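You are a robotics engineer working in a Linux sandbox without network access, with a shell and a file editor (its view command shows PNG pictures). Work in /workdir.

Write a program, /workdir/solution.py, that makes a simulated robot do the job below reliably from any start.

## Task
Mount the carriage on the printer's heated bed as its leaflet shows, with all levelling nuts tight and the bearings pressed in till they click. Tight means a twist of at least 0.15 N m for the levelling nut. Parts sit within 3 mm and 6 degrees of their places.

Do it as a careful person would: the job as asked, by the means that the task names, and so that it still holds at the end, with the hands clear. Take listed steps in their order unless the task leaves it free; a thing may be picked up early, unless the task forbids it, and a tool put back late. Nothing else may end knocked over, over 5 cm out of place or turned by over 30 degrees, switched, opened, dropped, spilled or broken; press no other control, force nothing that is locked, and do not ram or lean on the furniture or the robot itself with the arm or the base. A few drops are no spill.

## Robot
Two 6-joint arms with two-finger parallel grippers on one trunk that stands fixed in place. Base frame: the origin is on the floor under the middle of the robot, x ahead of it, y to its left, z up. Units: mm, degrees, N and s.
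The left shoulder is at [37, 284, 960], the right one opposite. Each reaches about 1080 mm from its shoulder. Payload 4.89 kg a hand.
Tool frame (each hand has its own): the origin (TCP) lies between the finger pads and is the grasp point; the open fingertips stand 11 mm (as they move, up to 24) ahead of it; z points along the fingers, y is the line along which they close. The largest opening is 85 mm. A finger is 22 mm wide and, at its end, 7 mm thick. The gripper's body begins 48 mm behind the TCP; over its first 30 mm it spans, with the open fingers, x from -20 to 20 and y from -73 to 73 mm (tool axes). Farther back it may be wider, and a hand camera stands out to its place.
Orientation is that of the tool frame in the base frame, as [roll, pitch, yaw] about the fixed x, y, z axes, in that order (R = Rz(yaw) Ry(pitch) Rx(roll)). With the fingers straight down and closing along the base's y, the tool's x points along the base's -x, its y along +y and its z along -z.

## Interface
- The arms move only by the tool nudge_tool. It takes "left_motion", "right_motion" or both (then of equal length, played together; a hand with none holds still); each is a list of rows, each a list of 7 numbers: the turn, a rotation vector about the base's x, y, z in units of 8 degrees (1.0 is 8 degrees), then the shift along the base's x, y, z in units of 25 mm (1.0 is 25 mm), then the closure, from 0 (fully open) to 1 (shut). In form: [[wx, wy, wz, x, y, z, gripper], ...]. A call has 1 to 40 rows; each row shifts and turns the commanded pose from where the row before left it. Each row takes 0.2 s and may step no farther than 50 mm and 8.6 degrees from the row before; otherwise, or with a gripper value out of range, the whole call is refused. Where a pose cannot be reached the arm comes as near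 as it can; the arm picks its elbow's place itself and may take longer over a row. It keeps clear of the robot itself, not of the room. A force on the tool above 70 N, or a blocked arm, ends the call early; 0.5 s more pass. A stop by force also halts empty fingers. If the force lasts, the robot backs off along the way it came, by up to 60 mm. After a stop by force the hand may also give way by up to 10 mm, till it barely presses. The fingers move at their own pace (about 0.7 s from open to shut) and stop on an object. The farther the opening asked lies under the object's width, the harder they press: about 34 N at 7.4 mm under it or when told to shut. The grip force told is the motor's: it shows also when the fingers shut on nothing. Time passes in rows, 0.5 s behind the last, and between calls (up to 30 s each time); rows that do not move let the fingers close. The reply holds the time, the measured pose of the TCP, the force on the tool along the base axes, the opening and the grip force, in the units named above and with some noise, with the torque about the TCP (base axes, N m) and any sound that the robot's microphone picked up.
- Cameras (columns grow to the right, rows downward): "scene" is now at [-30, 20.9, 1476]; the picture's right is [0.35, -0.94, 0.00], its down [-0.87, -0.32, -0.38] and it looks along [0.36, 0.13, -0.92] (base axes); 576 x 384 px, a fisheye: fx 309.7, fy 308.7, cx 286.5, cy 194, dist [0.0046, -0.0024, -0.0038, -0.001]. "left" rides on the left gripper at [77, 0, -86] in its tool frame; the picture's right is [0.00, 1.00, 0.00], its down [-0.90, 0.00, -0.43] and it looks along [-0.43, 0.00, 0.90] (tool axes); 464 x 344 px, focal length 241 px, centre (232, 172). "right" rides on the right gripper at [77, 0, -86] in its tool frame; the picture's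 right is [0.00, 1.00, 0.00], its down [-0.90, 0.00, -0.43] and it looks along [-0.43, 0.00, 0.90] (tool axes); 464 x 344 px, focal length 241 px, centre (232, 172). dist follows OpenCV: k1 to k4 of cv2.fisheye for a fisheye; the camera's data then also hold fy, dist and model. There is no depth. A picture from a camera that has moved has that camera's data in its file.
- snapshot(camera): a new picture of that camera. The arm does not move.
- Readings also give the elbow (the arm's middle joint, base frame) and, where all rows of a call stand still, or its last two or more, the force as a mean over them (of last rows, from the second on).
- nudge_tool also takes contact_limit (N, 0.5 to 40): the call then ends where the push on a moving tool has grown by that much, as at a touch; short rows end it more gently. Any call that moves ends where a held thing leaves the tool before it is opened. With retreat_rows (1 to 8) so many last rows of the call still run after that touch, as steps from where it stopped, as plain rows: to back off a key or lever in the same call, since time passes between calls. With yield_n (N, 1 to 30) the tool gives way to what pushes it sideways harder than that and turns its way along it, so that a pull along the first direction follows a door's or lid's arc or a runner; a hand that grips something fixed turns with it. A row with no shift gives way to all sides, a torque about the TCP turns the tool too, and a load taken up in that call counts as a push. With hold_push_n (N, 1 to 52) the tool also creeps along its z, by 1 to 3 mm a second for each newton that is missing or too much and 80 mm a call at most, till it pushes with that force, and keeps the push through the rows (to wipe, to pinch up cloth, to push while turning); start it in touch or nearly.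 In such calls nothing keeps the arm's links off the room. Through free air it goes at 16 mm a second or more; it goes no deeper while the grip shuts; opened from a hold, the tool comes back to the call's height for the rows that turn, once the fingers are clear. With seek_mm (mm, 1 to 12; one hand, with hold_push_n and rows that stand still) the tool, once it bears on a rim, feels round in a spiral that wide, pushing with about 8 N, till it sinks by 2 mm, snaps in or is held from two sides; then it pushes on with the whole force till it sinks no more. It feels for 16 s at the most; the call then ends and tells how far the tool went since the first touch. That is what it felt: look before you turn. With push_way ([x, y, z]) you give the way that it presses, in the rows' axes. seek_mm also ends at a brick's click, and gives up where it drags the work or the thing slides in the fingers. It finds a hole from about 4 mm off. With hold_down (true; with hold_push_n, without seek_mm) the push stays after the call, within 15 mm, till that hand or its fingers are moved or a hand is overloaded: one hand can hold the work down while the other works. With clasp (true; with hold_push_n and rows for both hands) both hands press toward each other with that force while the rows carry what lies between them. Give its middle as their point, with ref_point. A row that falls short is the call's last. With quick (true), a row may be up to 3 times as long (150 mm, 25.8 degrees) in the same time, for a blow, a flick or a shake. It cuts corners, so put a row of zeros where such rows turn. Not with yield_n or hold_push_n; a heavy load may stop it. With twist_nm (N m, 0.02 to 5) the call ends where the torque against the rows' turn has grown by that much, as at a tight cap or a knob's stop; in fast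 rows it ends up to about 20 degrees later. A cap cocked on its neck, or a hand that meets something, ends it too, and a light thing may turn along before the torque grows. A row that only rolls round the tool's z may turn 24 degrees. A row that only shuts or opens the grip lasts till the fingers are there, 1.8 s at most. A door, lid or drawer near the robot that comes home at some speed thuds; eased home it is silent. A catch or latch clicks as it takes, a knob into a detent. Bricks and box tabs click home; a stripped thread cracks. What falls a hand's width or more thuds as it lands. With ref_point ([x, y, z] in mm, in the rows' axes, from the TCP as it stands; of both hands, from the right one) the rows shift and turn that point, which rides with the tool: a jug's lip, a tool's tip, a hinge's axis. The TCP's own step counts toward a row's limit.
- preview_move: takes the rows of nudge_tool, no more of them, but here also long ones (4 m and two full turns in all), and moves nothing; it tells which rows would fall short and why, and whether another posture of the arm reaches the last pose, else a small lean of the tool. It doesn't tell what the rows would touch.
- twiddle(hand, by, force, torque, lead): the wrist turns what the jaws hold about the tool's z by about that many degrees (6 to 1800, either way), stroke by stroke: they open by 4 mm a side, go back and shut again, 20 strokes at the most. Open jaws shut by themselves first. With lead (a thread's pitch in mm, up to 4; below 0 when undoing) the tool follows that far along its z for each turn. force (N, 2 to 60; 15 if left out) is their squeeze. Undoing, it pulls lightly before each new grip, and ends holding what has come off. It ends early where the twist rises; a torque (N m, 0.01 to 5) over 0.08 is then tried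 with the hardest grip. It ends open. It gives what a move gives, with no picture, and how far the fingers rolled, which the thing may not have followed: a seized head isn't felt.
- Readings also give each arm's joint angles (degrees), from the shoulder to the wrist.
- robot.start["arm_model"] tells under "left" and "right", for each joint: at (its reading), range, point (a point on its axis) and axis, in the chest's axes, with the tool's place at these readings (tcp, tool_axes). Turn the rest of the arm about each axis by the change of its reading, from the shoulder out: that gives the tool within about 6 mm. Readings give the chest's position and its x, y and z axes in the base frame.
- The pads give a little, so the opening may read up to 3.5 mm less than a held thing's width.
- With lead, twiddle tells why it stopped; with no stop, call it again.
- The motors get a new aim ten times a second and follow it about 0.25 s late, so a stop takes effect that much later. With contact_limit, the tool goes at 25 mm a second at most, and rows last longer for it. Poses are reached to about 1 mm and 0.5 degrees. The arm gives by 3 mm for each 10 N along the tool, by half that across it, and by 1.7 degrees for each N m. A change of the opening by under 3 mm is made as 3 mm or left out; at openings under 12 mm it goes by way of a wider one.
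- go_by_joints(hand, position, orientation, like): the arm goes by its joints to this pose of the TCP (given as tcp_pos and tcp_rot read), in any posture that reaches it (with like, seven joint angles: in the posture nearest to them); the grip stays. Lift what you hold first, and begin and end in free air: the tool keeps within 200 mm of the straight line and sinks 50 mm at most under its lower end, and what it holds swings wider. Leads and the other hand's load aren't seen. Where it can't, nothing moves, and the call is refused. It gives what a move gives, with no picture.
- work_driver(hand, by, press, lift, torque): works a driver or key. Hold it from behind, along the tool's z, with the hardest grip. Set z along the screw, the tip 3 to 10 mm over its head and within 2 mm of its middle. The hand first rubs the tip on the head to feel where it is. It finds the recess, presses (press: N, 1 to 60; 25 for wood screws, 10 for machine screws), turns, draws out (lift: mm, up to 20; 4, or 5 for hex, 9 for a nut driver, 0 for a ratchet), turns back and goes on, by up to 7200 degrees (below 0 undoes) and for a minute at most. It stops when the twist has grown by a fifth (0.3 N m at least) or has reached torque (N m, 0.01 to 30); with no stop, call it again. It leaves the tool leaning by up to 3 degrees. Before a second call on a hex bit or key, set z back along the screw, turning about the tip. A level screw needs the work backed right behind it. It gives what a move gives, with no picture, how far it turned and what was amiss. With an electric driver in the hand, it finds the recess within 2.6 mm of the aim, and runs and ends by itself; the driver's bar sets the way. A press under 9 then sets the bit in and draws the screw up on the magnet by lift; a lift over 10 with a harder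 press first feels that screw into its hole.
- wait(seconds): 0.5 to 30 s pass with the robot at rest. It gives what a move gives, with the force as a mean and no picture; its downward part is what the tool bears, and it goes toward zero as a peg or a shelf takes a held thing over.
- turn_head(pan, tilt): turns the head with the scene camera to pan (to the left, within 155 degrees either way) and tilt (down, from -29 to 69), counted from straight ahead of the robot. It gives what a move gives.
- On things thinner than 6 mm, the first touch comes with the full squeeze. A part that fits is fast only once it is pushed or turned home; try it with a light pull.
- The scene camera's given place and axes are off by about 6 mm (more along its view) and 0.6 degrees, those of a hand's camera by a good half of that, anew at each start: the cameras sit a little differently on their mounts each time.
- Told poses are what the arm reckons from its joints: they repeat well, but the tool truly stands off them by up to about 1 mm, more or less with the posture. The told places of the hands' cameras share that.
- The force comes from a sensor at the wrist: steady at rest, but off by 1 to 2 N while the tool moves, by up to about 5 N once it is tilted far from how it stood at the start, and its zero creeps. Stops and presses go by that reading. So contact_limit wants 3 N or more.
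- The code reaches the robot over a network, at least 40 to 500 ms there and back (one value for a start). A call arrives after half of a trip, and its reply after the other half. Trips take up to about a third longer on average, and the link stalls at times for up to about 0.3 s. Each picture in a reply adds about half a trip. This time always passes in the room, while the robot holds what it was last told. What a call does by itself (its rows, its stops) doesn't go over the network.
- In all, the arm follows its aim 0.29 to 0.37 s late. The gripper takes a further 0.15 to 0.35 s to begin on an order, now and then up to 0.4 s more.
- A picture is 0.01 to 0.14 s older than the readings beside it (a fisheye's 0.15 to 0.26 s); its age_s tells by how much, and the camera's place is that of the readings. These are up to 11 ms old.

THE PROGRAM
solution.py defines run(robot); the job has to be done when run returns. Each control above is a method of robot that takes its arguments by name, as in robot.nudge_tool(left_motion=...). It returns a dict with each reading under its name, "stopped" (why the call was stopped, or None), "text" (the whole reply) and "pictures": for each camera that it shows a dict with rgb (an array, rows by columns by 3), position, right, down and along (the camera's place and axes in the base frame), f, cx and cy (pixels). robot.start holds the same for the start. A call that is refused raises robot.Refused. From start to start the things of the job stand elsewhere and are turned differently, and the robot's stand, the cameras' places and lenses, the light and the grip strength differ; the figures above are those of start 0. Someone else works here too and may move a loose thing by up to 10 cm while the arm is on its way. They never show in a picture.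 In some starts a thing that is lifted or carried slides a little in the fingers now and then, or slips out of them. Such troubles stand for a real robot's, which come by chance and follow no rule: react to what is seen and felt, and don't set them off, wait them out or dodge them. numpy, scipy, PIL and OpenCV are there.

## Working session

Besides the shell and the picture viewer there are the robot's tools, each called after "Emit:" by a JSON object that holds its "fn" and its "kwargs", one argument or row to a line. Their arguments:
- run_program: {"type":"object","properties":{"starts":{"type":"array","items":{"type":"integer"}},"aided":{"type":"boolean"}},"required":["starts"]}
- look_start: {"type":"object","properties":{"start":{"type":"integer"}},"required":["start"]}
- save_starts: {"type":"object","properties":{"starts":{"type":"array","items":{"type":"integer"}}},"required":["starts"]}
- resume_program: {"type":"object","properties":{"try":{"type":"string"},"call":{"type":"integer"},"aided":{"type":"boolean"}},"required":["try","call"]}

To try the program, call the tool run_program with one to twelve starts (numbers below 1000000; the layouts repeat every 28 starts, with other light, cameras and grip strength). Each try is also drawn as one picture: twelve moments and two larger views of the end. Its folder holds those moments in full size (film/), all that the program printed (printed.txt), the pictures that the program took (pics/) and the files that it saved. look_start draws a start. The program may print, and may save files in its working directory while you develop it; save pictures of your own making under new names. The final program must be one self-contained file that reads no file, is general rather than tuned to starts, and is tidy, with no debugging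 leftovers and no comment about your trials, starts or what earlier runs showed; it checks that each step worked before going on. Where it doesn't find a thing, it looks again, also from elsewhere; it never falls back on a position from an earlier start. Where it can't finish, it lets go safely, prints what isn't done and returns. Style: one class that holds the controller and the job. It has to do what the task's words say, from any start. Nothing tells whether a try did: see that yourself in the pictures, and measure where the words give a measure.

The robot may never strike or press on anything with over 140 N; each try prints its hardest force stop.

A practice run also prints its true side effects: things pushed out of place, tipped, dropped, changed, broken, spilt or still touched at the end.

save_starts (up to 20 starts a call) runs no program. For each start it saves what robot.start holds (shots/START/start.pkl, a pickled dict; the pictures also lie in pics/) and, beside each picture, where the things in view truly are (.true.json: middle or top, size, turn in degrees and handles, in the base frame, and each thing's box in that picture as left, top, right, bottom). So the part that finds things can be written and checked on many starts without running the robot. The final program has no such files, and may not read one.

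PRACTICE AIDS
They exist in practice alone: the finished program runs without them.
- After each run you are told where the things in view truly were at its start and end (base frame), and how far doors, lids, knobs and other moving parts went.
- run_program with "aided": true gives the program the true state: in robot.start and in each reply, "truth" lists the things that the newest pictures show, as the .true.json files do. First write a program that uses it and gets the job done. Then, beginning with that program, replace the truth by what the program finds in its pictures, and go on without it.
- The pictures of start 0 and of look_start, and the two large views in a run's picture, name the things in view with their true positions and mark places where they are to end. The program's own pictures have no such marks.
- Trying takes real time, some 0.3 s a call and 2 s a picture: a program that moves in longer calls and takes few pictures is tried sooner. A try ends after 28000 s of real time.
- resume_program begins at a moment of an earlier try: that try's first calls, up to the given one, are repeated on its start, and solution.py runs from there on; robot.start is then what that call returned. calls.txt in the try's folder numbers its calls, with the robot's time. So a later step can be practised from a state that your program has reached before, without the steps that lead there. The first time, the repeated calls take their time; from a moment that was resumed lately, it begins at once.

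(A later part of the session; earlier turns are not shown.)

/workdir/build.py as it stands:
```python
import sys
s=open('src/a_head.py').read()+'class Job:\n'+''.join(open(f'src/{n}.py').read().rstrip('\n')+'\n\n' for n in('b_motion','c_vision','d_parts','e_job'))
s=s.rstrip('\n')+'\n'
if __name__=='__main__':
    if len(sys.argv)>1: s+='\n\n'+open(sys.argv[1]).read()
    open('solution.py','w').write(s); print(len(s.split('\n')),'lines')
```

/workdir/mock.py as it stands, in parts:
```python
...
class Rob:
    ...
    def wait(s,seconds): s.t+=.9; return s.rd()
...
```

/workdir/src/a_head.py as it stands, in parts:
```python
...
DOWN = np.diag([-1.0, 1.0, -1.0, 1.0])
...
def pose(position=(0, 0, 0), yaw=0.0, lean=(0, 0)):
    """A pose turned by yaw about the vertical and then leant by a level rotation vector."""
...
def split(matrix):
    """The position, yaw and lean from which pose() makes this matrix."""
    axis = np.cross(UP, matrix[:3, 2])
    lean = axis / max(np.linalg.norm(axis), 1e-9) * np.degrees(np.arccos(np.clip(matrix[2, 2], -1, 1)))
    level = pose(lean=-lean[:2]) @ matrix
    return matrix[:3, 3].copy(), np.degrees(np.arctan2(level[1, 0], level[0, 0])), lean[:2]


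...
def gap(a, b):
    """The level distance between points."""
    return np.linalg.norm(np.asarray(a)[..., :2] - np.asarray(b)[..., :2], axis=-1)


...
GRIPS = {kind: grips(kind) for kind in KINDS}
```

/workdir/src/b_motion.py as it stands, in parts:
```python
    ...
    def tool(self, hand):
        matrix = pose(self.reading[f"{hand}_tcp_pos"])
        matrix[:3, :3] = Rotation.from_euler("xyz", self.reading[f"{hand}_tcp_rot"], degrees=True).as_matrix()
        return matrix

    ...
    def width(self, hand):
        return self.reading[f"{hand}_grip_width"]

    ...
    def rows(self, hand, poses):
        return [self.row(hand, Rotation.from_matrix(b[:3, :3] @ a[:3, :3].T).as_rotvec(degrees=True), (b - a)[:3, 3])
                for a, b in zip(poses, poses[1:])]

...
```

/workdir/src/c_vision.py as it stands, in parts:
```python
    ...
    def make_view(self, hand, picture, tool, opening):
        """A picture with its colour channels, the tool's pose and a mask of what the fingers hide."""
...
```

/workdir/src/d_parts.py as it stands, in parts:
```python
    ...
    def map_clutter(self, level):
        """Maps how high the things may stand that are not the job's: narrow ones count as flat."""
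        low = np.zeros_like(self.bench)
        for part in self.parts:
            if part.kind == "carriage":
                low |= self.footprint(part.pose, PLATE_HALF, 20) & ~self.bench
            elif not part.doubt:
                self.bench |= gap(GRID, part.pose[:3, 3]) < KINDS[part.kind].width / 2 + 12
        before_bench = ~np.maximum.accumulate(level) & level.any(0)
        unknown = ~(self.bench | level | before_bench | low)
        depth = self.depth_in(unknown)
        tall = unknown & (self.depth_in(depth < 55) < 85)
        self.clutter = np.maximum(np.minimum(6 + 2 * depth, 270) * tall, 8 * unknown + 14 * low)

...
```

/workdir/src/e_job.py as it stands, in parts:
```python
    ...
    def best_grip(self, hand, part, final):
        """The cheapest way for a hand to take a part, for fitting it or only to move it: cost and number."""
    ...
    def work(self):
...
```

```bash
cd /workdir && sed -i 's/np.minimum(6 + 2 \* depth, 270)/np.minimum(20 + 2 * depth, 270)/' src/d_parts.py && cat m1.txt | tail -1 | cut -c1-300; cat > dev.py <<'E'
import sys, time, pickle, traceback
np.set_printoptions(precision=1, suppress=True, linewidth=200)
NAMES = {'linear bearing': 'bearing', 'levelling nut': 'nut', 'silicone spacer': 'spacer', 'bed carriage': 'carriage', 'heated bed': 'bed'}
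def P(m):
    p, y, l = split(m); return '%s y%.1f l%s' % (p, y, l)
class Dev(Job):
    def __init__(s, robot):
        super().__init__(robot); s.f = open('dev.txt', 'w'); s.T = []; s.V = []; s.t0 = time.time(); s.n = 0; s.seq = []
    def note(s, *a):
        print('%.0f' % s.reading['time'], *a, file=s.f, flush=True)
    def who(s, k=2):
        f = sys._getframe(k); out = []
        while f and len(out) < 3 and f.f_code.co_name != 'work':
            if f.f_code.co_name[0] != '<' and (not out or out[-1] != f.f_code.co_name): out.append(f.f_code.co_name)
            f = f.f_back
        return '<'.join(out)
    def true(s, kind, p):
        c = [t for t in s.T if NAMES.get(t['name']) == kind]
        if not c: return ''
        t = min(c, key=lambda t: gap(t['centre'], p[:3, 3]))
        return 'TRUE d%s z%s y%s t%s' % (p[:2, 3] - t['centre'][:2], t['foot_top_z'], t['yaw'], t['tilt'])
    def play(s, rows, **o):
        try: return super().play(rows, **o)
        finally:
            r = s.reading
            for h in rows:
                s.note('  .', s.who(), h[0], len(rows[h]), o or '', r[h + '_tcp_pos'], r[h + '_tcp_rot'], 'w', r[h + '_grip_width'], 'F', r[h + '_force'], 'T', r[h + '_wrist_torque'],
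                       (r['stopped'] or '')[:110], [x for x in r['text'].split('\n') if 'heard' in x] or '')
    def look(s, hand):
        s.reading = s.robot.wait(seconds=0.5)
        r = s.robot.snapshot(camera=hand); s.T = r.get('truth', []); pic = r['pictures'][hand]
        s.V.append(dict(tag=s.who(), hand=hand, tool=s.tool(hand), w=s.width(hand), f=pic['f'], cx=pic['cx'], cy=pic['cy'], truth=s.T, time=s.reading['time'],
                        mount=dict(s.mount), told=s.told_mount, table=s.table, bed=s.bed, held=s.held and dict(vars(s.held)), empty={k: list(v) for k, v in s.empty.items()},
                        parts=[dict(vars(p)) for p in s.parts]))
        s.note('LOOK', len(s.V) - 1, s.who())
        return s.make_view(hand, pic, s.tool(hand), s.width(hand))
    def fit_pose(s, views, edge, guess, spread, **o):
        r = super().fit_pose(views, edge, guess, spread, **o); w = s.who()
        if 'search_' not in w and 'coloured' not in w: s.note('  fit', w, 'from', guess[:3, 3], 'to', P(r[0]), 'share %.2f hits %.0f' % r[1:])
        return r
    def search_part(s, view, kind, guess, reach):
        r = super().search_part(view, kind, guess, reach); s.note('  search', kind, P(r[0]), '%.2f' % r[1]); return r
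    def inspect(s, hand, part, tool):
        super().inspect(hand, part, tool); s.note('INSPECTED', part.kind, P(part.pose), s.true(part.kind, part.pose))
    def locate_bed(s, view):
        super().locate_bed(view); s.note('BED', P(s.bed), s.true('bed', s.bed))
    def fit_camera(s, hand, views):
        r = super().fit_camera(hand, views); s.note('CAL', hand, '%.2f' % r, P(np.linalg.inv(s.told_mount[hand]) @ s.mount[hand]), 'table %.1f' % s.table, s.true('bed', s.bed)); return r
    def find_things(s, views):
        super().find_things(views); s.note('THINGS bed', P(s.bed), *['%s%s%s' % (p.kind[0], p.pose[:2, 3].round().astype(int), '?%.0f' % p.doubt if p.doubt else '') for p in s.parts])
    def take(s, hand, part, final):
        c, n = s.best_grip(hand, part, final); t = part.pose @ GRIPS[part.kind].tool[n]
        s.seq.append('%s%s%s' % (hand[0].upper(), part.kind[0], '' if final else '~%d' % round(np.linalg.norm(split(t @ DOWN)[2]))))
        s.note('TAKE', s.seq[-1], P(part.pose), 'cost %.0f' % c); return super().take(hand, part, final)
    def settle(s, hand, goal, tolerance, arm=20.0):
        super().settle(hand, goal, tolerance, arm); s.note('SETTLED', goal[:3, 3], 'err', s.tool(hand)[:2, 3] - goal[:2, 3])
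    def pull_bed(s, shift):
        s.seq.append('PULL%d,%d' % tuple(shift[:2])); s.note(s.seq[-1]); super().pull_bed(shift)
    def nip_up(s, hand, zero):
        r = super().nip_up(hand, zero); s.note('NIP %.2f zero %.2f' % (r, zero)); s.seq.append('%.2f' % r); return r
    def step(s):
        try: super().step()
        except RuntimeError as e:
            s.note('TROUBLE', e); s.seq.append('!'); s.n += 1
            print('t%.0f' % s.reading['time'], end=' ')
            if s.n > MOST: raise KeyError(str(e))
            raise
def run(robot):
    j = Dev(robot)
    try: j.work()
    except Exception: print(traceback.format_exc(limit=-3)[-600:])
    finally:
        pickle.dump(j.V, open('views.pkl', 'wb')); print(*j.seq, 'sim %.0f real %.0f' % (j.reading['time'], time.time() - j.t0))
MOST = 2
E
python3 build.py dev.py
```

```text
8 [b e10 y6 d0] [b e152 y43 d138] [b e166 y31 d182] Ls Rs Ls Ls Rc Ln Rn Rn Rn~5 room49 Rn Rb Lb Lb Rb {'stretch': 803.0, 'spin': 157.9, 'table': -0.3, 'leaflet': -5.7} t796 cpu30
1304 lines
```

Emit:
{"fn": "run_program", "kwargs": {
  "starts": [56,57,61,72,64,76],
  "aided": true
}}

```text
start 56: the program ran to its end; ended at 403 s after 257 calls; force stops 0; side effects: hb spacer2 is still touched; picture: runs/019_start56/film.png
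truly, at the start (base frame, mm): heated bed middle [827.0, 11.0, 759.0], turned -87.0 degrees; bed carriage middle [833.0, 268.0, 763.0], turned 4.0 degrees; silicone spacer middle [706.0, -27.0, 749.0], turned -150.0 degrees; silicone spacer middle [638.0, 201.0, 749.0], turned -64.0 degrees; silicone spacer middle [696.0, 113.0, 749.0], turned 33.0 degrees; silicone spacer middle [710.0, -280.0, 749.0], turned 37.0 degrees; levelling nut middle [675.0, -89.0, 747.0], turned 10.0 degrees; linear bearing middle [646.0, -190.0, 747.0], turned 7.0 degrees; levelling nut middle [723.0, -229.0, 747.0], turned 131.0 degrees; linear bearing middle [625.0, -293.0, 747.0], turned 160.0 degrees; levelling nut middle [785.0, -171.0, 747.0], turned 105.0 degrees; linear bearing middle [790.0, -221.0, 747.0], turned 13.0 degrees; levelling nut middle [885.0, -299.0, 747.0], turned 125.0 degrees; red lead middle [680.0, -417.0, 742.0]; red plug middle [657.0, -532.0, 746.0], turned -180.0 degrees; blue lead middle [770.0, -417.0, 742.0]
truly, at the end (base frame, mm): heated bed middle [817.0, 12.0, 759.0], turned -86.0 degrees; silicone spacer middle [877.0, 96.0, 754.0], turned 164.0 degrees; silicone spacer middle [759.0, -71.0, 788.0], turned 42.0 degrees; silicone spacer middle [887.0, -63.0, 754.0], turned 128.0 degrees; silicone spacer middle [746.0, 87.0, 754.0], turned -65.0 degrees; levelling nut middle [675.0, -89.0, 747.0], turned 10.0 degrees; linear bearing middle [646.0, -190.0, 747.0], turned 7.0 degrees; levelling nut middle [723.0, -229.0, 747.0], turned 131.0 degrees; levelling nut middle [785.0, -171.0, 747.0], turned 105.0 degrees; linear bearing middle [790.0, -221.0, 747.0], turned 13.0 degrees; levelling nut middle [885.0, -299.0, 747.0], turned 125.0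 degrees; linear bearing middle [907.0, -132.0, 747.0], turned -88.0 degrees; bearing rack middle [860.0, -205.0, 743.0], turned -90.0 degrees; printer bed leaflet middle [1069.0, -53.0, 873.0], turned -96.0 degrees; blue lead middle [770.0, -417.0, 742.0]; red lead middle [680.0, -417.0, 742.0]
t120 Looking again: the spacer slid in the fingers
t214 Looking again: the fingers did not close on the spacer
t403 ^^^^^^^^^^
  File "solution.py", line 1060, in put_on
    raise RuntimeError(f"the {kind} does not go onto its place")
RuntimeError: the spacer does not go onto its place

During handling of the above exception, another exception occurred:

Traceback (most recent call last):
  File "solution.py", line 1299, in run
    try: j.work()
         ~~~~~~^^
  File "solution.py", line 1213, in work
    self.step()
    ~~~~~~~~~^^
  File "solution.py", line 1295, in step
    if s.n > MOST: raise KeyError(str(e))
                   ^^^^^^^^^^^^^^^^^^^^^^
KeyError: 'the spacer does not go onto its place'

PULL-12,0 Rs ! Rs Ls ! Ls Rs Ls ! sim 403 real 538

start 57: the program ran to its end; ended at 526 s after 305 calls; force stops 0; side effects: hb carriage is still touched; picture: runs/019_start57/film.png
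truly, at the start (base frame, mm): heated bed middle [742.0, -27.0, 759.0], turned -90.0 degrees; bed carriage middle [851.0, 265.0, 763.0], turned -65.0 degrees; silicone spacer middle [939.0, -22.0, 749.0], turned -166.0 degrees; silicone spacer middle [674.0, 227.0, 749.0], turned -54.0 degrees; silicone spacer middle [624.0, -85.0, 749.0], turned 23.0 degrees; silicone spacer middle [676.0, 129.0, 749.0], turned -35.0 degrees; levelling nut middle [647.0, -185.0, 747.0], turned -168.0 degrees; linear bearing middle [788.0, -210.0, 747.0], turned 40.0 degrees; levelling nut middle [714.0, -298.0, 747.0], turned 107.0 degrees; linear bearing middle [632.0, -268.0, 747.0], turned 25.0 degrees; levelling nut middle [727.0, -234.0, 747.0], turned 38.0 degrees; linear bearing middle [942.0, -89.0, 747.0], turned -111.0 degrees; levelling nut middle [962.0, -279.0, 747.0], turned 108.0 degrees; linear bearing middle [929.0, 45.0, 747.0], turned 136.0 degrees; red lead middle [680.0, -417.0, 742.0]; blue lead middle [770.0, -417.0, 742.0]
truly, at the end (base frame, mm): heated bed middle [741.0, -28.0, 759.0], turned -90.0 degrees; bed carriage middle [742.0, -32.0, 790.0], turned -90.0 degrees; silicone spacer middle [806.0, 53.0, 754.0], turned 145.0 degrees; silicone spacer middle [675.0, 52.0, 754.0], turned -76.0 degrees; levelling nut middle [647.0, -185.0, 747.0], turned -168.0 degrees; linear bearing middle [788.0, -210.0, 747.0], turned 40.0 degrees; levelling nut middle [714.0, -298.0, 747.0], turned 107.0 degrees; linear bearing middle [632.0, -268.0, 747.0], turned 25.0 degrees; levelling nut middle [727.0, -234.0, 747.0], turned 38.0 degrees; linear bearing middle [942.0, -89.0, 747.0], turned -111.0 degrees; bearing rack middle [860.0, -205.0, 743.0], turned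 -90.0 degrees; printer bed leaflet middle [1090.0, 19.0, 873.0], turned -88.0 degrees; blue lead middle [770.0, -417.0, 742.0]; red lead middle [680.0, -417.0, 742.0]; red plug middle [657.0, -532.0, 746.0], turned -180.0 degrees
t289 Looking again: the fingers did not close on the spacer
t404 Looking again: the carriage is not where it was
t526 ^^^^^^
  File "solution.py", line 1060, in put_on
    raise RuntimeError(f"the {kind} does not go onto its place")
RuntimeError: the carriage does not go onto its place

During handling of the above exception, another exception occurred:

Traceback (most recent call last):
  File "solution.py", line 1299, in run
    try: j.work()
         ~~~~~~^^
  File "solution.py", line 1213, in work
    self.step()
    ~~~~~~~~~^^
  File "solution.py", line 1295, in step
    if s.n > MOST: raise KeyError(str(e))
                   ^^^^^^^^^^^^^^^^^^^^^^
KeyError: 'the carriage does not go onto its place'

Rs Ls Rs Rs~15 ! Rs Lc ! Lc ! sim 526 real 680

start 61: the program ran to its end; ended at 1271 s after 710 calls; force stops 0; side effects: none; picture: runs/019_start61/film.png
truly, at the start (base frame, mm): heated bed middle [711.0, 16.0, 759.0], turned -54.0 degrees; bed carriage middle [521.0, 183.0, 763.0], turned 47.0 degrees; silicone spacer middle [660.0, -153.0, 749.0], turned -172.0 degrees; silicone spacer middle [557.0, -33.0, 749.0], turned 152.0 degrees; silicone spacer middle [459.0, 45.0, 749.0], turned 47.0 degrees; silicone spacer middle [500.0, -12.0, 749.0], turned -30.0 degrees; levelling nut middle [747.0, -192.0, 747.0], turned -128.0 degrees; linear bearing middle [811.0, -168.0, 747.0], turned -171.0 degrees; levelling nut middle [823.0, -289.0, 747.0], turned 165.0 degrees; linear bearing middle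 [919.0, -4.0, 747.0], turned 16.0 degrees; levelling nut middle [708.0, -247.0, 747.0], turned 131.0 degrees; linear bearing middle [994.0, -18.0, 747.0], turned 24.0 degrees; levelling nut middle [594.0, -119.0, 747.0], turned -110.0 degrees; linear bearing middle [1023.0, -118.0, 747.0], turned -41.0 degrees; printer bed leaflet middle [882.0, 246.0, 873.0], turned -51.0 degrees; red lead middle [917.0, -380.0, 742.0]
truly, at the end (base frame, mm): heated bed middle [711.0, 15.0, 759.0], turned -54.0 degrees; bed carriage middle [712.0, 15.0, 774.0], turned -54.0 degrees; silicone spacer middle [612.0, 42.0, 754.0], turned 168.0 degrees; silicone spacer middle [704.0, -89.0, 754.0], turned 150.0 degrees; levelling nut middle [718.0, 118.0, 774.0], turned 91.0 degrees; linear bearing middle [670.0, 18.0, 775.0], turned 125.0 degrees; levelling nut middle [611.0, 42.0, 774.0], turned 122.0 degrees; linear bearing middle [702.0, -26.0, 775.0], turned -54.0 degrees; levelling nut middle [812.0, -12.0, 774.0], turned -105.0 degrees; linear bearing middle [754.0, 12.0, 775.0], turned 126.0 degrees; levelling nut middle [704.0, -88.0, 774.0], turned -82.0 degrees; linear bearing middle [722.0, 56.0, 775.0], turned -54.0 degrees; carriage rest middle [521.0, 184.0, 746.0], turned 47.0 degrees
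t613 Looking again: the nut slid in the fingers
The carriage is mounted.
Ls Ls Rs Ls Rc Rn 0.23 Rn 0.28 Rn ! Rn 0.29 Rn 0.30 0.24 0.24 0.25 0.28 Rb Rb~15 Rb Rb~35 Rb Rb~35 Rb sim 1270 real 1984

start 72: the program ran to its end; ended at 424 s after 266 calls; force stops 0; side effects: hb spacer1 is still touched; picture: runs/019_start72/film.png
truly, at the start (base frame, mm): heated bed middle [890.0, 66.0, 759.0], turned 8.0 degrees; bed carriage middle [912.0, 268.0, 763.0], turned 4.0 degrees; silicone spacer middle [687.0, 138.0, 749.0], turned -71.0 degrees; silicone spacer middle [684.0, 60.0, 749.0], turned 68.0 degrees; silicone spacer middle [734.0, 62.0, 749.0], turned -127.0 degrees; silicone spacer middle [697.0, 18.0, 749.0], turned 62.0 degrees; levelling nut middle [680.0, -251.0, 747.0], turned 85.0 degrees; linear bearing middle [722.0, -48.0, 747.0], turned 25.0 degrees; levelling nut middle [784.0, -101.0, 747.0], turned -132.0 degrees; linear bearing middle [751.0, -252.0, 747.0], turned 63.0 degrees; levelling nut middle [719.0, -147.0, 747.0], turned 128.0 degrees; linear bearing middle [824.0, -187.0, 747.0], turned -151.0 degrees; levelling nut middle [1003.0, -181.0, 747.0], turned 6.0 degrees; linear bearing middle [997.0, -63.0, 747.0], turned 167.0 degrees; red lead middle [730.0, -367.0, 742.0]; blue lead middle [820.0, -367.0, 742.0]
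truly, at the end (base frame, mm): heated bed middle [777.0, 25.0, 759.0], turned 8.0 degrees; bed carriage middle [912.0, 268.0, 763.0], turned 4.0 degrees; silicone spacer middle [868.0, -31.0, 819.0], turned 43.0 degrees; silicone spacer middle [694.0, 200.0, 749.0], turned 76.0 degrees; silicone spacer middle [737.0, 163.0, 749.0], turned -127.0 degrees; silicone spacer middle [847.0, 101.0, 754.0], turned -51.0 degrees; levelling nut middle [680.0, -251.0, 747.0], turned 85.0 degrees; linear bearing middle [732.0, 242.0, 747.0], turned 50.0 degrees; levelling nut middle [784.0, -101.0, 747.0], turned -132.0 degrees; linear bearing middle [751.0, -252.0, 747.0], turned 63.0 degrees; levelling nut middle [719.0, -147.0, 747.0], turned 128.0 degrees; linear bearing middle [824.0, -187.0, 747.0], turned -151.0 degrees; linear bearing middle [997.0, -63.0, 747.0], turned 167.0 degrees; bearing rack middle [910.0, -155.0, 743.0], turned -90.0 degrees; printer bed leaflet middle [1143.0, 23.0, 873.0], turned -91.0 degrees; carriage rest middle [912.0, 268.0, 746.0], turned 4.0 degrees
t298 Looking again: the spacer slid in the fingers
t362 Looking again: the spacer slid in the fingers
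t424  ~~~~~~~~~~~~~~~^^^^^^
  File "solution.py", line 1030, in check_hold
    raise RuntimeError(f"the {held.kind} slid in the fingers")
RuntimeError: the spacer slid in the fingers

During handling of the above exception, another exception occurred:

Traceback (most recent call last):
  File "solution.py", line 1299, in run
    try: j.work()
         ~~~~~~^^
  File "solution.py", line 1213, in work
    self.step()
    ~~~~~~~~~^^
  File "solution.py", line 1295, in step
    if s.n > MOST: raise KeyError(str(e))
                   ^^^^^^^^^^^^^^^^^^^^^^
KeyError: 'the spacer slid in the fingers'

Ls~0 Ls~0 Ls~0 Lb~0 PULL-112,-40 Ls Rs ! Rs ! Rs ! sim 424 real 549

start 64: the program ran to its end; ended at 1329 s after 678 calls; force stops 0; side effects: none; picture: runs/019_start64/film.png
truly, at the start (base frame, mm): heated bed middle [640.0, -67.0, 759.0], turned -45.0 degrees; bed carriage middle [493.0, 83.0, 763.0], turned 40.0 degrees; levelling nut middle [550.0, -194.0, 747.0], turned 61.0 degrees; linear bearing middle [767.0, -2.0, 747.0], turned -85.0 degrees; levelling nut middle [712.0, -272.0, 747.0], turned 164.0 degrees; linear bearing middle [623.0, -235.0, 747.0], turned -125.0 degrees; levelling nut middle [727.0, -352.0, 747.0], turned 73.0 degrees; linear bearing middle [649.0, -290.0, 747.0], turned -72.0 degrees; levelling nut middle [940.0, -129.0, 747.0], turned 116.0 degrees; linear bearing middle [494.0, -116.0, 747.0], turned -27.0 degrees; printer bed leaflet middle [793.0, 182.0, 873.0], turned -52.0 degrees; red lead middle [846.0, -450.0, 742.0]; blue lead middle [910.0, -387.0, 742.0]; red plug middle [912.0, -549.0, 746.0], turned -135.0 degrees; red plug middle [944.0, -516.0, 746.0], turned -135.0 degrees; bearing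 rack middle [824.0, -173.0, 743.0], turned -45.0 degrees
truly, at the end (base frame, mm): heated bed middle [638.0, -67.0, 759.0], turned -45.0 degrees; bed carriage middle [639.0, -68.0, 774.0], turned -45.0 degrees; silicone spacer middle [647.0, -170.0, 754.0], turned 129.0 degrees; silicone spacer middle [535.0, -57.0, 754.0], turned -140.0 degrees; silicone spacer middle [628.0, 35.0, 754.0], turned 56.0 degrees; levelling nut middle [535.0, -58.0, 774.0], turned -13.0 degrees; linear bearing middle [642.0, -26.0, 775.0], turned 136.0 degrees; levelling nut middle [648.0, -171.0, 774.0], turned -72.0 degrees; linear bearing middle [680.0, -64.0, 775.0], turned 136.0 degrees; levelling nut middle [741.0, -77.0, 774.0], turned 164.0 degrees; linear bearing middle [635.0, -109.0, 775.0], turned -46.0 degrees; levelling nut middle [628.0, 36.0, 774.0], turned -9.0 degrees; linear bearing middle [597.0, -71.0, 775.0], turned -44.0 degrees; carriage rest middle [493.0, 83.0, 746.0], turned 40.0 degrees
t688 Looking again: the nut slid in the fingers
The carriage is mounted.
Ls Ls Rs Ls Rc Rn 0.22 Rn 0.23 Rn ! Rn 0.22 Ln Rn~5 Rn 0.24 0.23 0.28 0.27 0.23 Rb Rb Lb Rb~0 Rb sim 1328 real 2089

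start 76: the program ran to its end; ended at 437 s after 244 calls; force stops 0; side effects: hb spacer2 is still touched; picture: runs/019_start76/film.png
truly, at the start (base frame, mm): heated bed middle [855.0, -50.0, 759.0], turned -90.0 degrees; bed carriage middle [840.0, 179.0, 763.0], turned -6.0 degrees; silicone spacer middle [707.0, 82.0, 749.0], turned 18.0 degrees; silicone spacer middle [711.0, 16.0, 749.0], turned -114.0 degrees; silicone spacer middle [713.0, 273.0, 749.0], turned -48.0 degrees; silicone spacer middle [680.0, -156.0, 749.0], turned 140.0 degrees; levelling nut middle [774.0, -358.0, 747.0], turned 42.0 degrees; linear bearing middle [969.0, -311.0, 747.0], turned -84.0 degrees; levelling nut middle [976.0, -202.0, 747.0], turned 47.0 degrees; linear bearing middle [675.0, -331.0, 747.0], turned 34.0 degrees; levelling nut middle [717.0, -100.0, 747.0], turned 178.0 degrees; linear bearing middle [705.0, -216.0, 747.0], turned 2.0 degrees; levelling nut middle [686.0, -271.0, 747.0], turned -96.0 degrees; linear bearing middle [810.0, -258.0, 752.0], turned 55.0 degrees; red lead middle [730.0, -467.0, 742.0]; red plug middle [707.0, -582.0, 746.0], turned -180.0 degrees
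truly, at the end (base frame, mm): heated bed middle [807.0, -38.0, 759.0], turned -90.0 degrees; bed carriage middle [840.0, 179.0, 763.0], turned -6.0 degrees; silicone spacer middle [873.0, -118.0, 821.0], turned -38.0 degrees; silicone spacer middle [680.0, -156.0, 749.0], turned 140.0 degrees; levelling nut middle [976.0, -202.0, 747.0], turned 47.0 degrees; levelling nut middle [697.0, 218.0, 747.0], turned -161.0 degrees; levelling nut middle [686.0, -271.0, 747.0], turned -96.0 degrees; linear bearing middle [810.0, -258.0, 752.0], turned 55.0 degrees; bearing rack middle [824.0, -242.0, 743.0], turned -77.0 degrees; printer bed leaflet middle [1151.0, -115.0, 873.0], turned -81.0 degrees
t203 Looking again: the spacer slid in the fingers
t323 Looking again: the spacer slid in the fingers
t437  ~~~~~~~~~~~~~~~^^^^^^
  File "solution.py", line 1030, in check_hold
    raise RuntimeError(f"the {held.kind} slid in the fingers")
RuntimeError: the spacer slid in the fingers

During handling of the above exception, another exception occurred:

Traceback (most recent call last):
  File "solution.py", line 1299, in run
    try: j.work()
         ~~~~~~^^
  File "solution.py", line 1213, in work
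    self.step()
    ~~~~~~~~~^^
  File "solution.py", line 1295, in step
    if s.n > MOST: raise KeyError(str(e))
                   ^^^^^^^^^^^^^^^^^^^^^^
KeyError: 'the spacer slid in the fingers'

Ls~0 Ln~0 PULL-48,12 Rs ! Rs ! Rs ! sim 437 real 521
```

```bash
cd /workdir && for s in 56 57 61 64 72 76; do echo == $s; grep -E "CAL|fit.*check_hold|TROUBLE" runs/019_start$s/dev.txt | sed 's/fit_pose<//; s/fit_part<check_hold<put_on//; s/ y0.0 l\[0. 0.\]//' | cut -c1-150; done
```

```text
== 56
43 CAL left 0.89 [ 4.5  2.4 -0.5] y0.0 l[-0.2  0.3] table 739.7 TRUE d[0.9 0.5] z[740.0, 779.0] y-87.0 t0
61 CAL right 0.87 [ 0.6  0.9 -8.7] y0.1 l[-0.3  0.2] table 739.7 TRUE d[-1.6  0.7] z[740.0, 779.0] y-87.0 t0
120   fit  from [887.1 -63.6 820.9] to [886.5 -61.5 820.9] y113.5 l[-0.  -0.4] share 0.80 hits 4
120 TROUBLE the spacer slid in the fingers
181   fit  from [889.3 -64.8 820.3] to [889.9 -63.6 820.3] y93.4 l[-0.   0.2] share 0.83 hits 5
214 TROUBLE the fingers did not close on the spacer
263   fit  from [878.1  95.6 819.8] to [877.   94.7 819.8] y-56.5 l[-0.   0.2] share 0.95 hits 5
306   fit  from [747.1  87.6 820.1] to [747.1  86.5 820.1] y-86.2 l[ 0.1 -0.1] share 1.00 hits 5
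316   fit  from [744.3  87.9 820.6] to [744.1  86.8 820.6] y-86.2 l[-0.2 -0.4] share 1.00 hits 7
323   fit  from [744.6  88.2 820.5] to [744.2  87.1 820.5] y-86.2 l[0.1 0.1] share 1.00 hits 8
362   fit  from [755.4 -72.1 819.8] to [756.4 -71.4 819.8] y93.8 l[0.1 0. ] share 0.83 hits 5
368   fit  from [757.7 -72.1 820.2] to [758.2 -71.4 820.2] y93.8 l[-0.4  0.2] share 0.85 hits 7
379   fit  from [758.  -71.8 819.4] to [758.7 -71.3 819.4] y93.8 l[0.2 0.1] share 0.92 hits 8
387   fit  from [758.1 -71.9 820. ] to [758.5 -71.2 820. ] y93.8 l[0.2 0.1] share 0.91 hits 7
396   fit  from [757.7 -71.6 820.4] to [758.4 -71.1 820.4] y93.8 l[-0.  -0.4] share 0.91 hits 7
403 TROUBLE the spacer does not go onto its place
== 57
56 CAL left 0.90 [ 2.1 -0.9  0. ] y0.2 l[0.  0.5] table 739.7 TRUE d[ 0.3 -0.7] z[740.0, 779.0] y-90.0 t0
77 CAL right 0.89 [-0.2  2.1  0. ] y0.0 l[-0.3  0.2] table 739.7 TRUE d[-0.  -1.1] z[740.0, 779.0] y-90.0 t0
108   fit  from [ 807.2 -107.9  820.4] to [ 806.8 -106.8  820.4] y109.8 l[-0.1  0. ] share 0.80 hits 4
119   fit  from [ 807.7 -107.8  820.1] to [ 807.6 -107.2  820.1] y109.8 l[-0.2 -0. ] share 0.67 hits 4
134   fit  from [ 807.  -108.   820.7] to [ 806.7 -107.5  820.7] y109.8 l[ 0.3 -0.1] share 0.67 hits 4
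182   fit  from [677.6  53.4 821.4] to [677.   53.3 821.4] y-10.4 l[0.  0.1] share 0.93 hits 6
190   fit  from [676.6  51.6 820.9] to [676.   51.5 820.9] y-10.4 l[0.  0.1] share 0.96 hits 8
198   fit  from [676.1  52.  820.7] to [675.5  51.8 820.7] y-10.4 l[0.  0.1] share 0.96 hits 9
249   fit  from [ 675.6 -107.1  821. ] to [ 675.5 -106.6  821. ] y-30.2 l[0.1 0.2] share 1.00 hits 5
257   fit  from [ 676.2 -109.1  820.1] to [ 676.7 -109.   820.1] y-30.7 l[ 0.  -0.1] share 0.90 hits 9
289 TROUBLE the fingers did not close on the spacer
347   fit  from [808.8  51.2 818.8] to [808.5  51.2 818.8] y-60.7 l[0.  0.2] share 0.86 hits 6
355   fit  from [806.5  52.1 820. ] to [806.1  52.3 820. ] y-60.2 l[-0.  -0.2] share 0.95 hits 10
404   fit locate_carriage<check_hold<put_on from [741.6   7.6 812.3] to [740.9   7.7 812.7] y89.7 l[-0.2 -1.2] share 0.54 hits 76
404 TROUBLE the carriage is not where it was
474   fit locate_carriage<check_hold<put_on from [742.9   2.7 812.8] to [742.5   2.9 813.6] y90.0 l[-0.5  0.5] share 0.65 hits 92
486   fit locate_carriage<check_hold<put_on from [740.6   3.7 812.7] to [740.6   3.7 812.8] y90.0 l[-0.3 -0.4] share 0.63 hits 90
498   fit locate_carriage<check_hold<put_on from [740.3   3.8 812.8] to [740.4   3.8 812.8] y90.1 l[-0.7 -0.3] share 0.61 hits 87
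506   fit locate_carriage<check_hold<put_on from [741.2   3.8 813.2] to [741.1   3.8 813.2] y89.9 l[-0.4 -0.4] share 0.66 hits 94
514   fit locate_carriage<check_hold<put_on from [741.7   3.7 812.4] to [741.8   3.6 812.5] y90.0 l[-0.2  0. ] share 0.64 hits 92
526 TROUBLE the carriage does not go onto its place
== 61
41 CAL left 0.91 [-0.4 -0.4 -4. ] y0.1 l[-0.3  0.2] table 739.4 TRUE d[1.  0.9] z[740.0, 779.0] y-54.0 t0
58 CAL right 0.90 [1.4 2.4 3.2] y0.1 l[-0.3  0.3] table 739.4 TRUE d[ 0.4 -0.3] z[740.0, 779.0] y-54.0 t0
133   fit  from [611.5  41.9 819.1] to [611.7  41.3 819.1] y16.3 l[-0.3  0.1] share 0.98 hits 9
171   fit  from [706.9 -85.7 819.3] to [706.  -85.6 819.3] y116.3 l[0.3 0.1] share 0.83 hits 7
177   fit  from [706.6 -86.4 819.6] to [706.3 -86.4 819.6] y116.2 l[-0.2  0.1] share 0.89 hits 8
221   fit  from [811.8  -8.2 819.6] to [810.6  -7.6 819.6] y126.2 l[-0.1  0. ] share 0.80 hits 4
262   fit  from [716.2 118.4 820.5] to [716.8 117.8 820.5] y-23.6 l[-0.4 -0.1] share 0.85 hits 6
306   fit locate_carriage<check_hold<put_on from [690.9  44.5 811.9] to [690.9  44.1 808.4] y-53.4 l[-0.3 -0.7] share 0.72 hits 102
348   fit  from [612.   41.6 820.6] to [612.1  40.9 820.6] y-13.6 l[0.1 0.1] share 0.79 hits 11
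476   fit  from [705.3 -87.  819.6] to [704.9 -86.7 819.6] y65.8 l[0. 0.] share 0.86 hits 12
486   fit  from [706.6 -87.5 819.9] to [706.1 -87.  819.9] y65.8 l[-0.  -0.1] share 0.71 hits 10
613   fit  from [811.8 -12.3 820.9] to [809.6 -10.9 820.9] y156.1 l[ 0.2 -0.1] share 0.86 hits 12
613 TROUBLE the nut slid in the fingers
712   fit  from [812.4  -6.2 820.2] to [811.6  -5.9 820.2] y155.9 l[ 0.1 -0.1] share 0.79 hits 11
843   fit  from [718.  119.1 820.2] to [718.5 118.7 820.2] y-104.3 l[0.1 0.1] share 0.86 hits 12
== 64
50 CAL left 0.90 [-3.1 -1.5  4.8] y-0.0 l[-0.2 -0.1] table 739.4 TRUE d[ 0.2 -0.6] z[740.0, 779.0] y-45.0 t0
69 CAL right 0.91 [ 1.1 -0.8 -5.1] y-0.1 l[0.2 0. ] table 739.4 TRUE d[-0.3 -0.3] z[740.0, 779.0] y-45.0 t0
104   fit  from [537.2 -56.8 820.8] to [537.3 -56.8 820.8] y5.1 l[ 0.  -0.3] share 1.00 hits 8
142   fit  from [ 651.2 -170.3  821.1] to [ 650.7 -170.2  821.1] y134.7 l[-0.1  0.3] share 0.85 hits 7
157   fit  from [ 650.5 -169.7  820.5] to [ 650.6 -169.7  820.5] y135.2 l[-0.2  0.3] share 1.00 hits 9
204   fit  from [742.5 -78.3 820.3] to [741.2 -77.7 820.3] y94.9 l[0. 0.] share 1.00 hits 4
212   fit  from [741.9 -77.1 820.4] to [740.6 -76.5 820.4] y94.9 l[ 0.1 -0.2] share 0.71 hits 5
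224   fit  from [741.  -77.  820.1] to [739.7 -76.3 820.1] y95.4 l[0.2 0.4] share 0.62 hits 5
242   fit  from [741.2 -77.8 819.8] to [740.2 -76.7 819.8] y95.0 l[-0.4 -0. ] share 0.71 hits 5
284   fit  from [628.1  36.2 819.4] to [627.7  35.5 819.4] y-34.6 l[ 0.  -0.2] share 0.73 hits 7
326   fit locate_carriage<check_hold<put_on from [613.8 -43.4 811.4] to [613.6 -43.9 812.2] y-44.7 l[-0.4 -0.4] share 0.69 hits 95
362   fit  from [536.1 -57.  821. ] to [536.4 -57.4 821. ] y-44.8 l[0.1 0.2] share 0.86 hits 12
369   fit  from [536.6 -57.1 820.5] to [537.  -57.8 820.5] y-45.1 l[-0.3  0.1] share 0.93 hits 13
376   fit  from [536.4 -57.2 820.8] to [536.9 -57.9 820.8] y-44.6 l[ 0.2 -0.3] share 0.93 hits 13
384   fit  from [536.8 -56.7 821. ] to [537.1 -57.3 821. ] y-45.1 l[-0.3  0.2] share 0.86 hits 12
527   fit  from [ 650.  -170.1  820.4] to [ 650.  -169.6  820.4] y155.3 l[ 0.  -0.1] share 0.86 hits 12
535   fit  from [ 649.9 -169.2  821. ] to [ 649.9 -168.7  821. ] y155.3 l[ 0.  -0.1] share 0.93 hits 13
545   fit  from [ 649.8 -169.3  820.2] to [ 649.9 -168.9  820.2] y155.3 l[ 0.  -0.1] share 0.79 hits 11
565   fit  from [ 649.8 -169.8  820.8] to [ 649.7 -169.3  820.8] y154.8 l[ 0.  -0.1] share 0.79 hits 11
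688   fit  from [742.5 -77.4 820.3] to [741.5 -76.2 820.3] y124.5 l[-0.1 -0.1] share 0.73 hits 11
688 TROUBLE the nut slid in the fingers
754   fit  from [742.2 -75.7 821.3] to [741.3 -74.7 821.3] y124.1 l[-0.1  0.1] share 0.71 hits 10
931   fit  from [628.9  35.4 820.2] to [629.4  34.9 820.2] y-94.7 l[-0.1  0.1] share 0.86 hits 12
== 72
42 CAL left 0.82 [ 4.6 -1.9  1.8] y0.1 l[-0.1  0.4] table 740.3 TRUE d[ 0.2 -0.7] z[740.0, 779.0] y8.0 t0
59 CAL right 0.91 [ 4.6  2.3 -1.4] y-0.3 l[-0.  -0.3] table 740.3 TRUE d[-0.9  0.3] z[740.0, 779.0] y8.0 t0
233   fit  from [849.1  99.5 820.5] to [848.7  99.7 820.5] y-112.2 l[-0.1 -0.1] share 0.96 hits 7
242   fit  from [848.1  99.7 821.1] to [848.4  99.5 821.1] y-112.2 l[-0.1 -0.3] share 0.96 hits 9
251   fit  from [848.3  98.9 820.7] to [848.4  98.8 820.7] y-112.2 l[-0.1 -0.3] share 0.99 hits 9
298   fit  from [864.8 -30.3 820.5] to [864.8 -32.  820.5] y117.7 l[-0.   0.1] share 0.75 hits 6
298 TROUBLE the spacer slid in the fingers
362   fit  from [867.  -30.6 820.5] to [866.7 -32.8 820.5] y117.5 l[0.1 0.1] share 0.75 hits 6
362 TROUBLE the spacer slid in the fingers
424   fit  from [866.9 -30.6 819.2] to [867.2 -32.2 819.2] y117.6 l[0.1 0.2] share 0.67 hits 6
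424 TROUBLE the spacer slid in the fingers
== 76
56 CAL left 0.90 [ 1.  -0.3 -0.3] y0.0 l[-0.2 -0. ] table 739.5 TRUE d[-0.2  0. ] z[740.0, 779.0] y-90.0 t0
76 CAL right 0.89 [-2.3 -1.4  3.4] y-0.1 l[-0.  -0.3] table 739.5 TRUE d[-0.   0.1] z[740.0, 779.0] y-90.0 t0
203   fit  from [ 871.8 -118.5  819.8] to [ 870.2 -119.5  819.8] y89.8 l[0.1 0. ] share 0.78 hits 7
203 TROUBLE the spacer slid in the fingers
323   fit  from [ 872.3 -116.8  819.7] to [ 870.2 -116.6  819.7] y90.0 l[-0.3 -0.1] share 0.75 hits 6
323 TROUBLE the spacer slid in the fingers
437   fit  from [ 872.8 -117.4  820.1] to [ 871.  -117.9  820.1] y90.3 l[-0.1  0.1] share 0.75 hits 6
437 TROUBLE the spacer slid in the fingers
```

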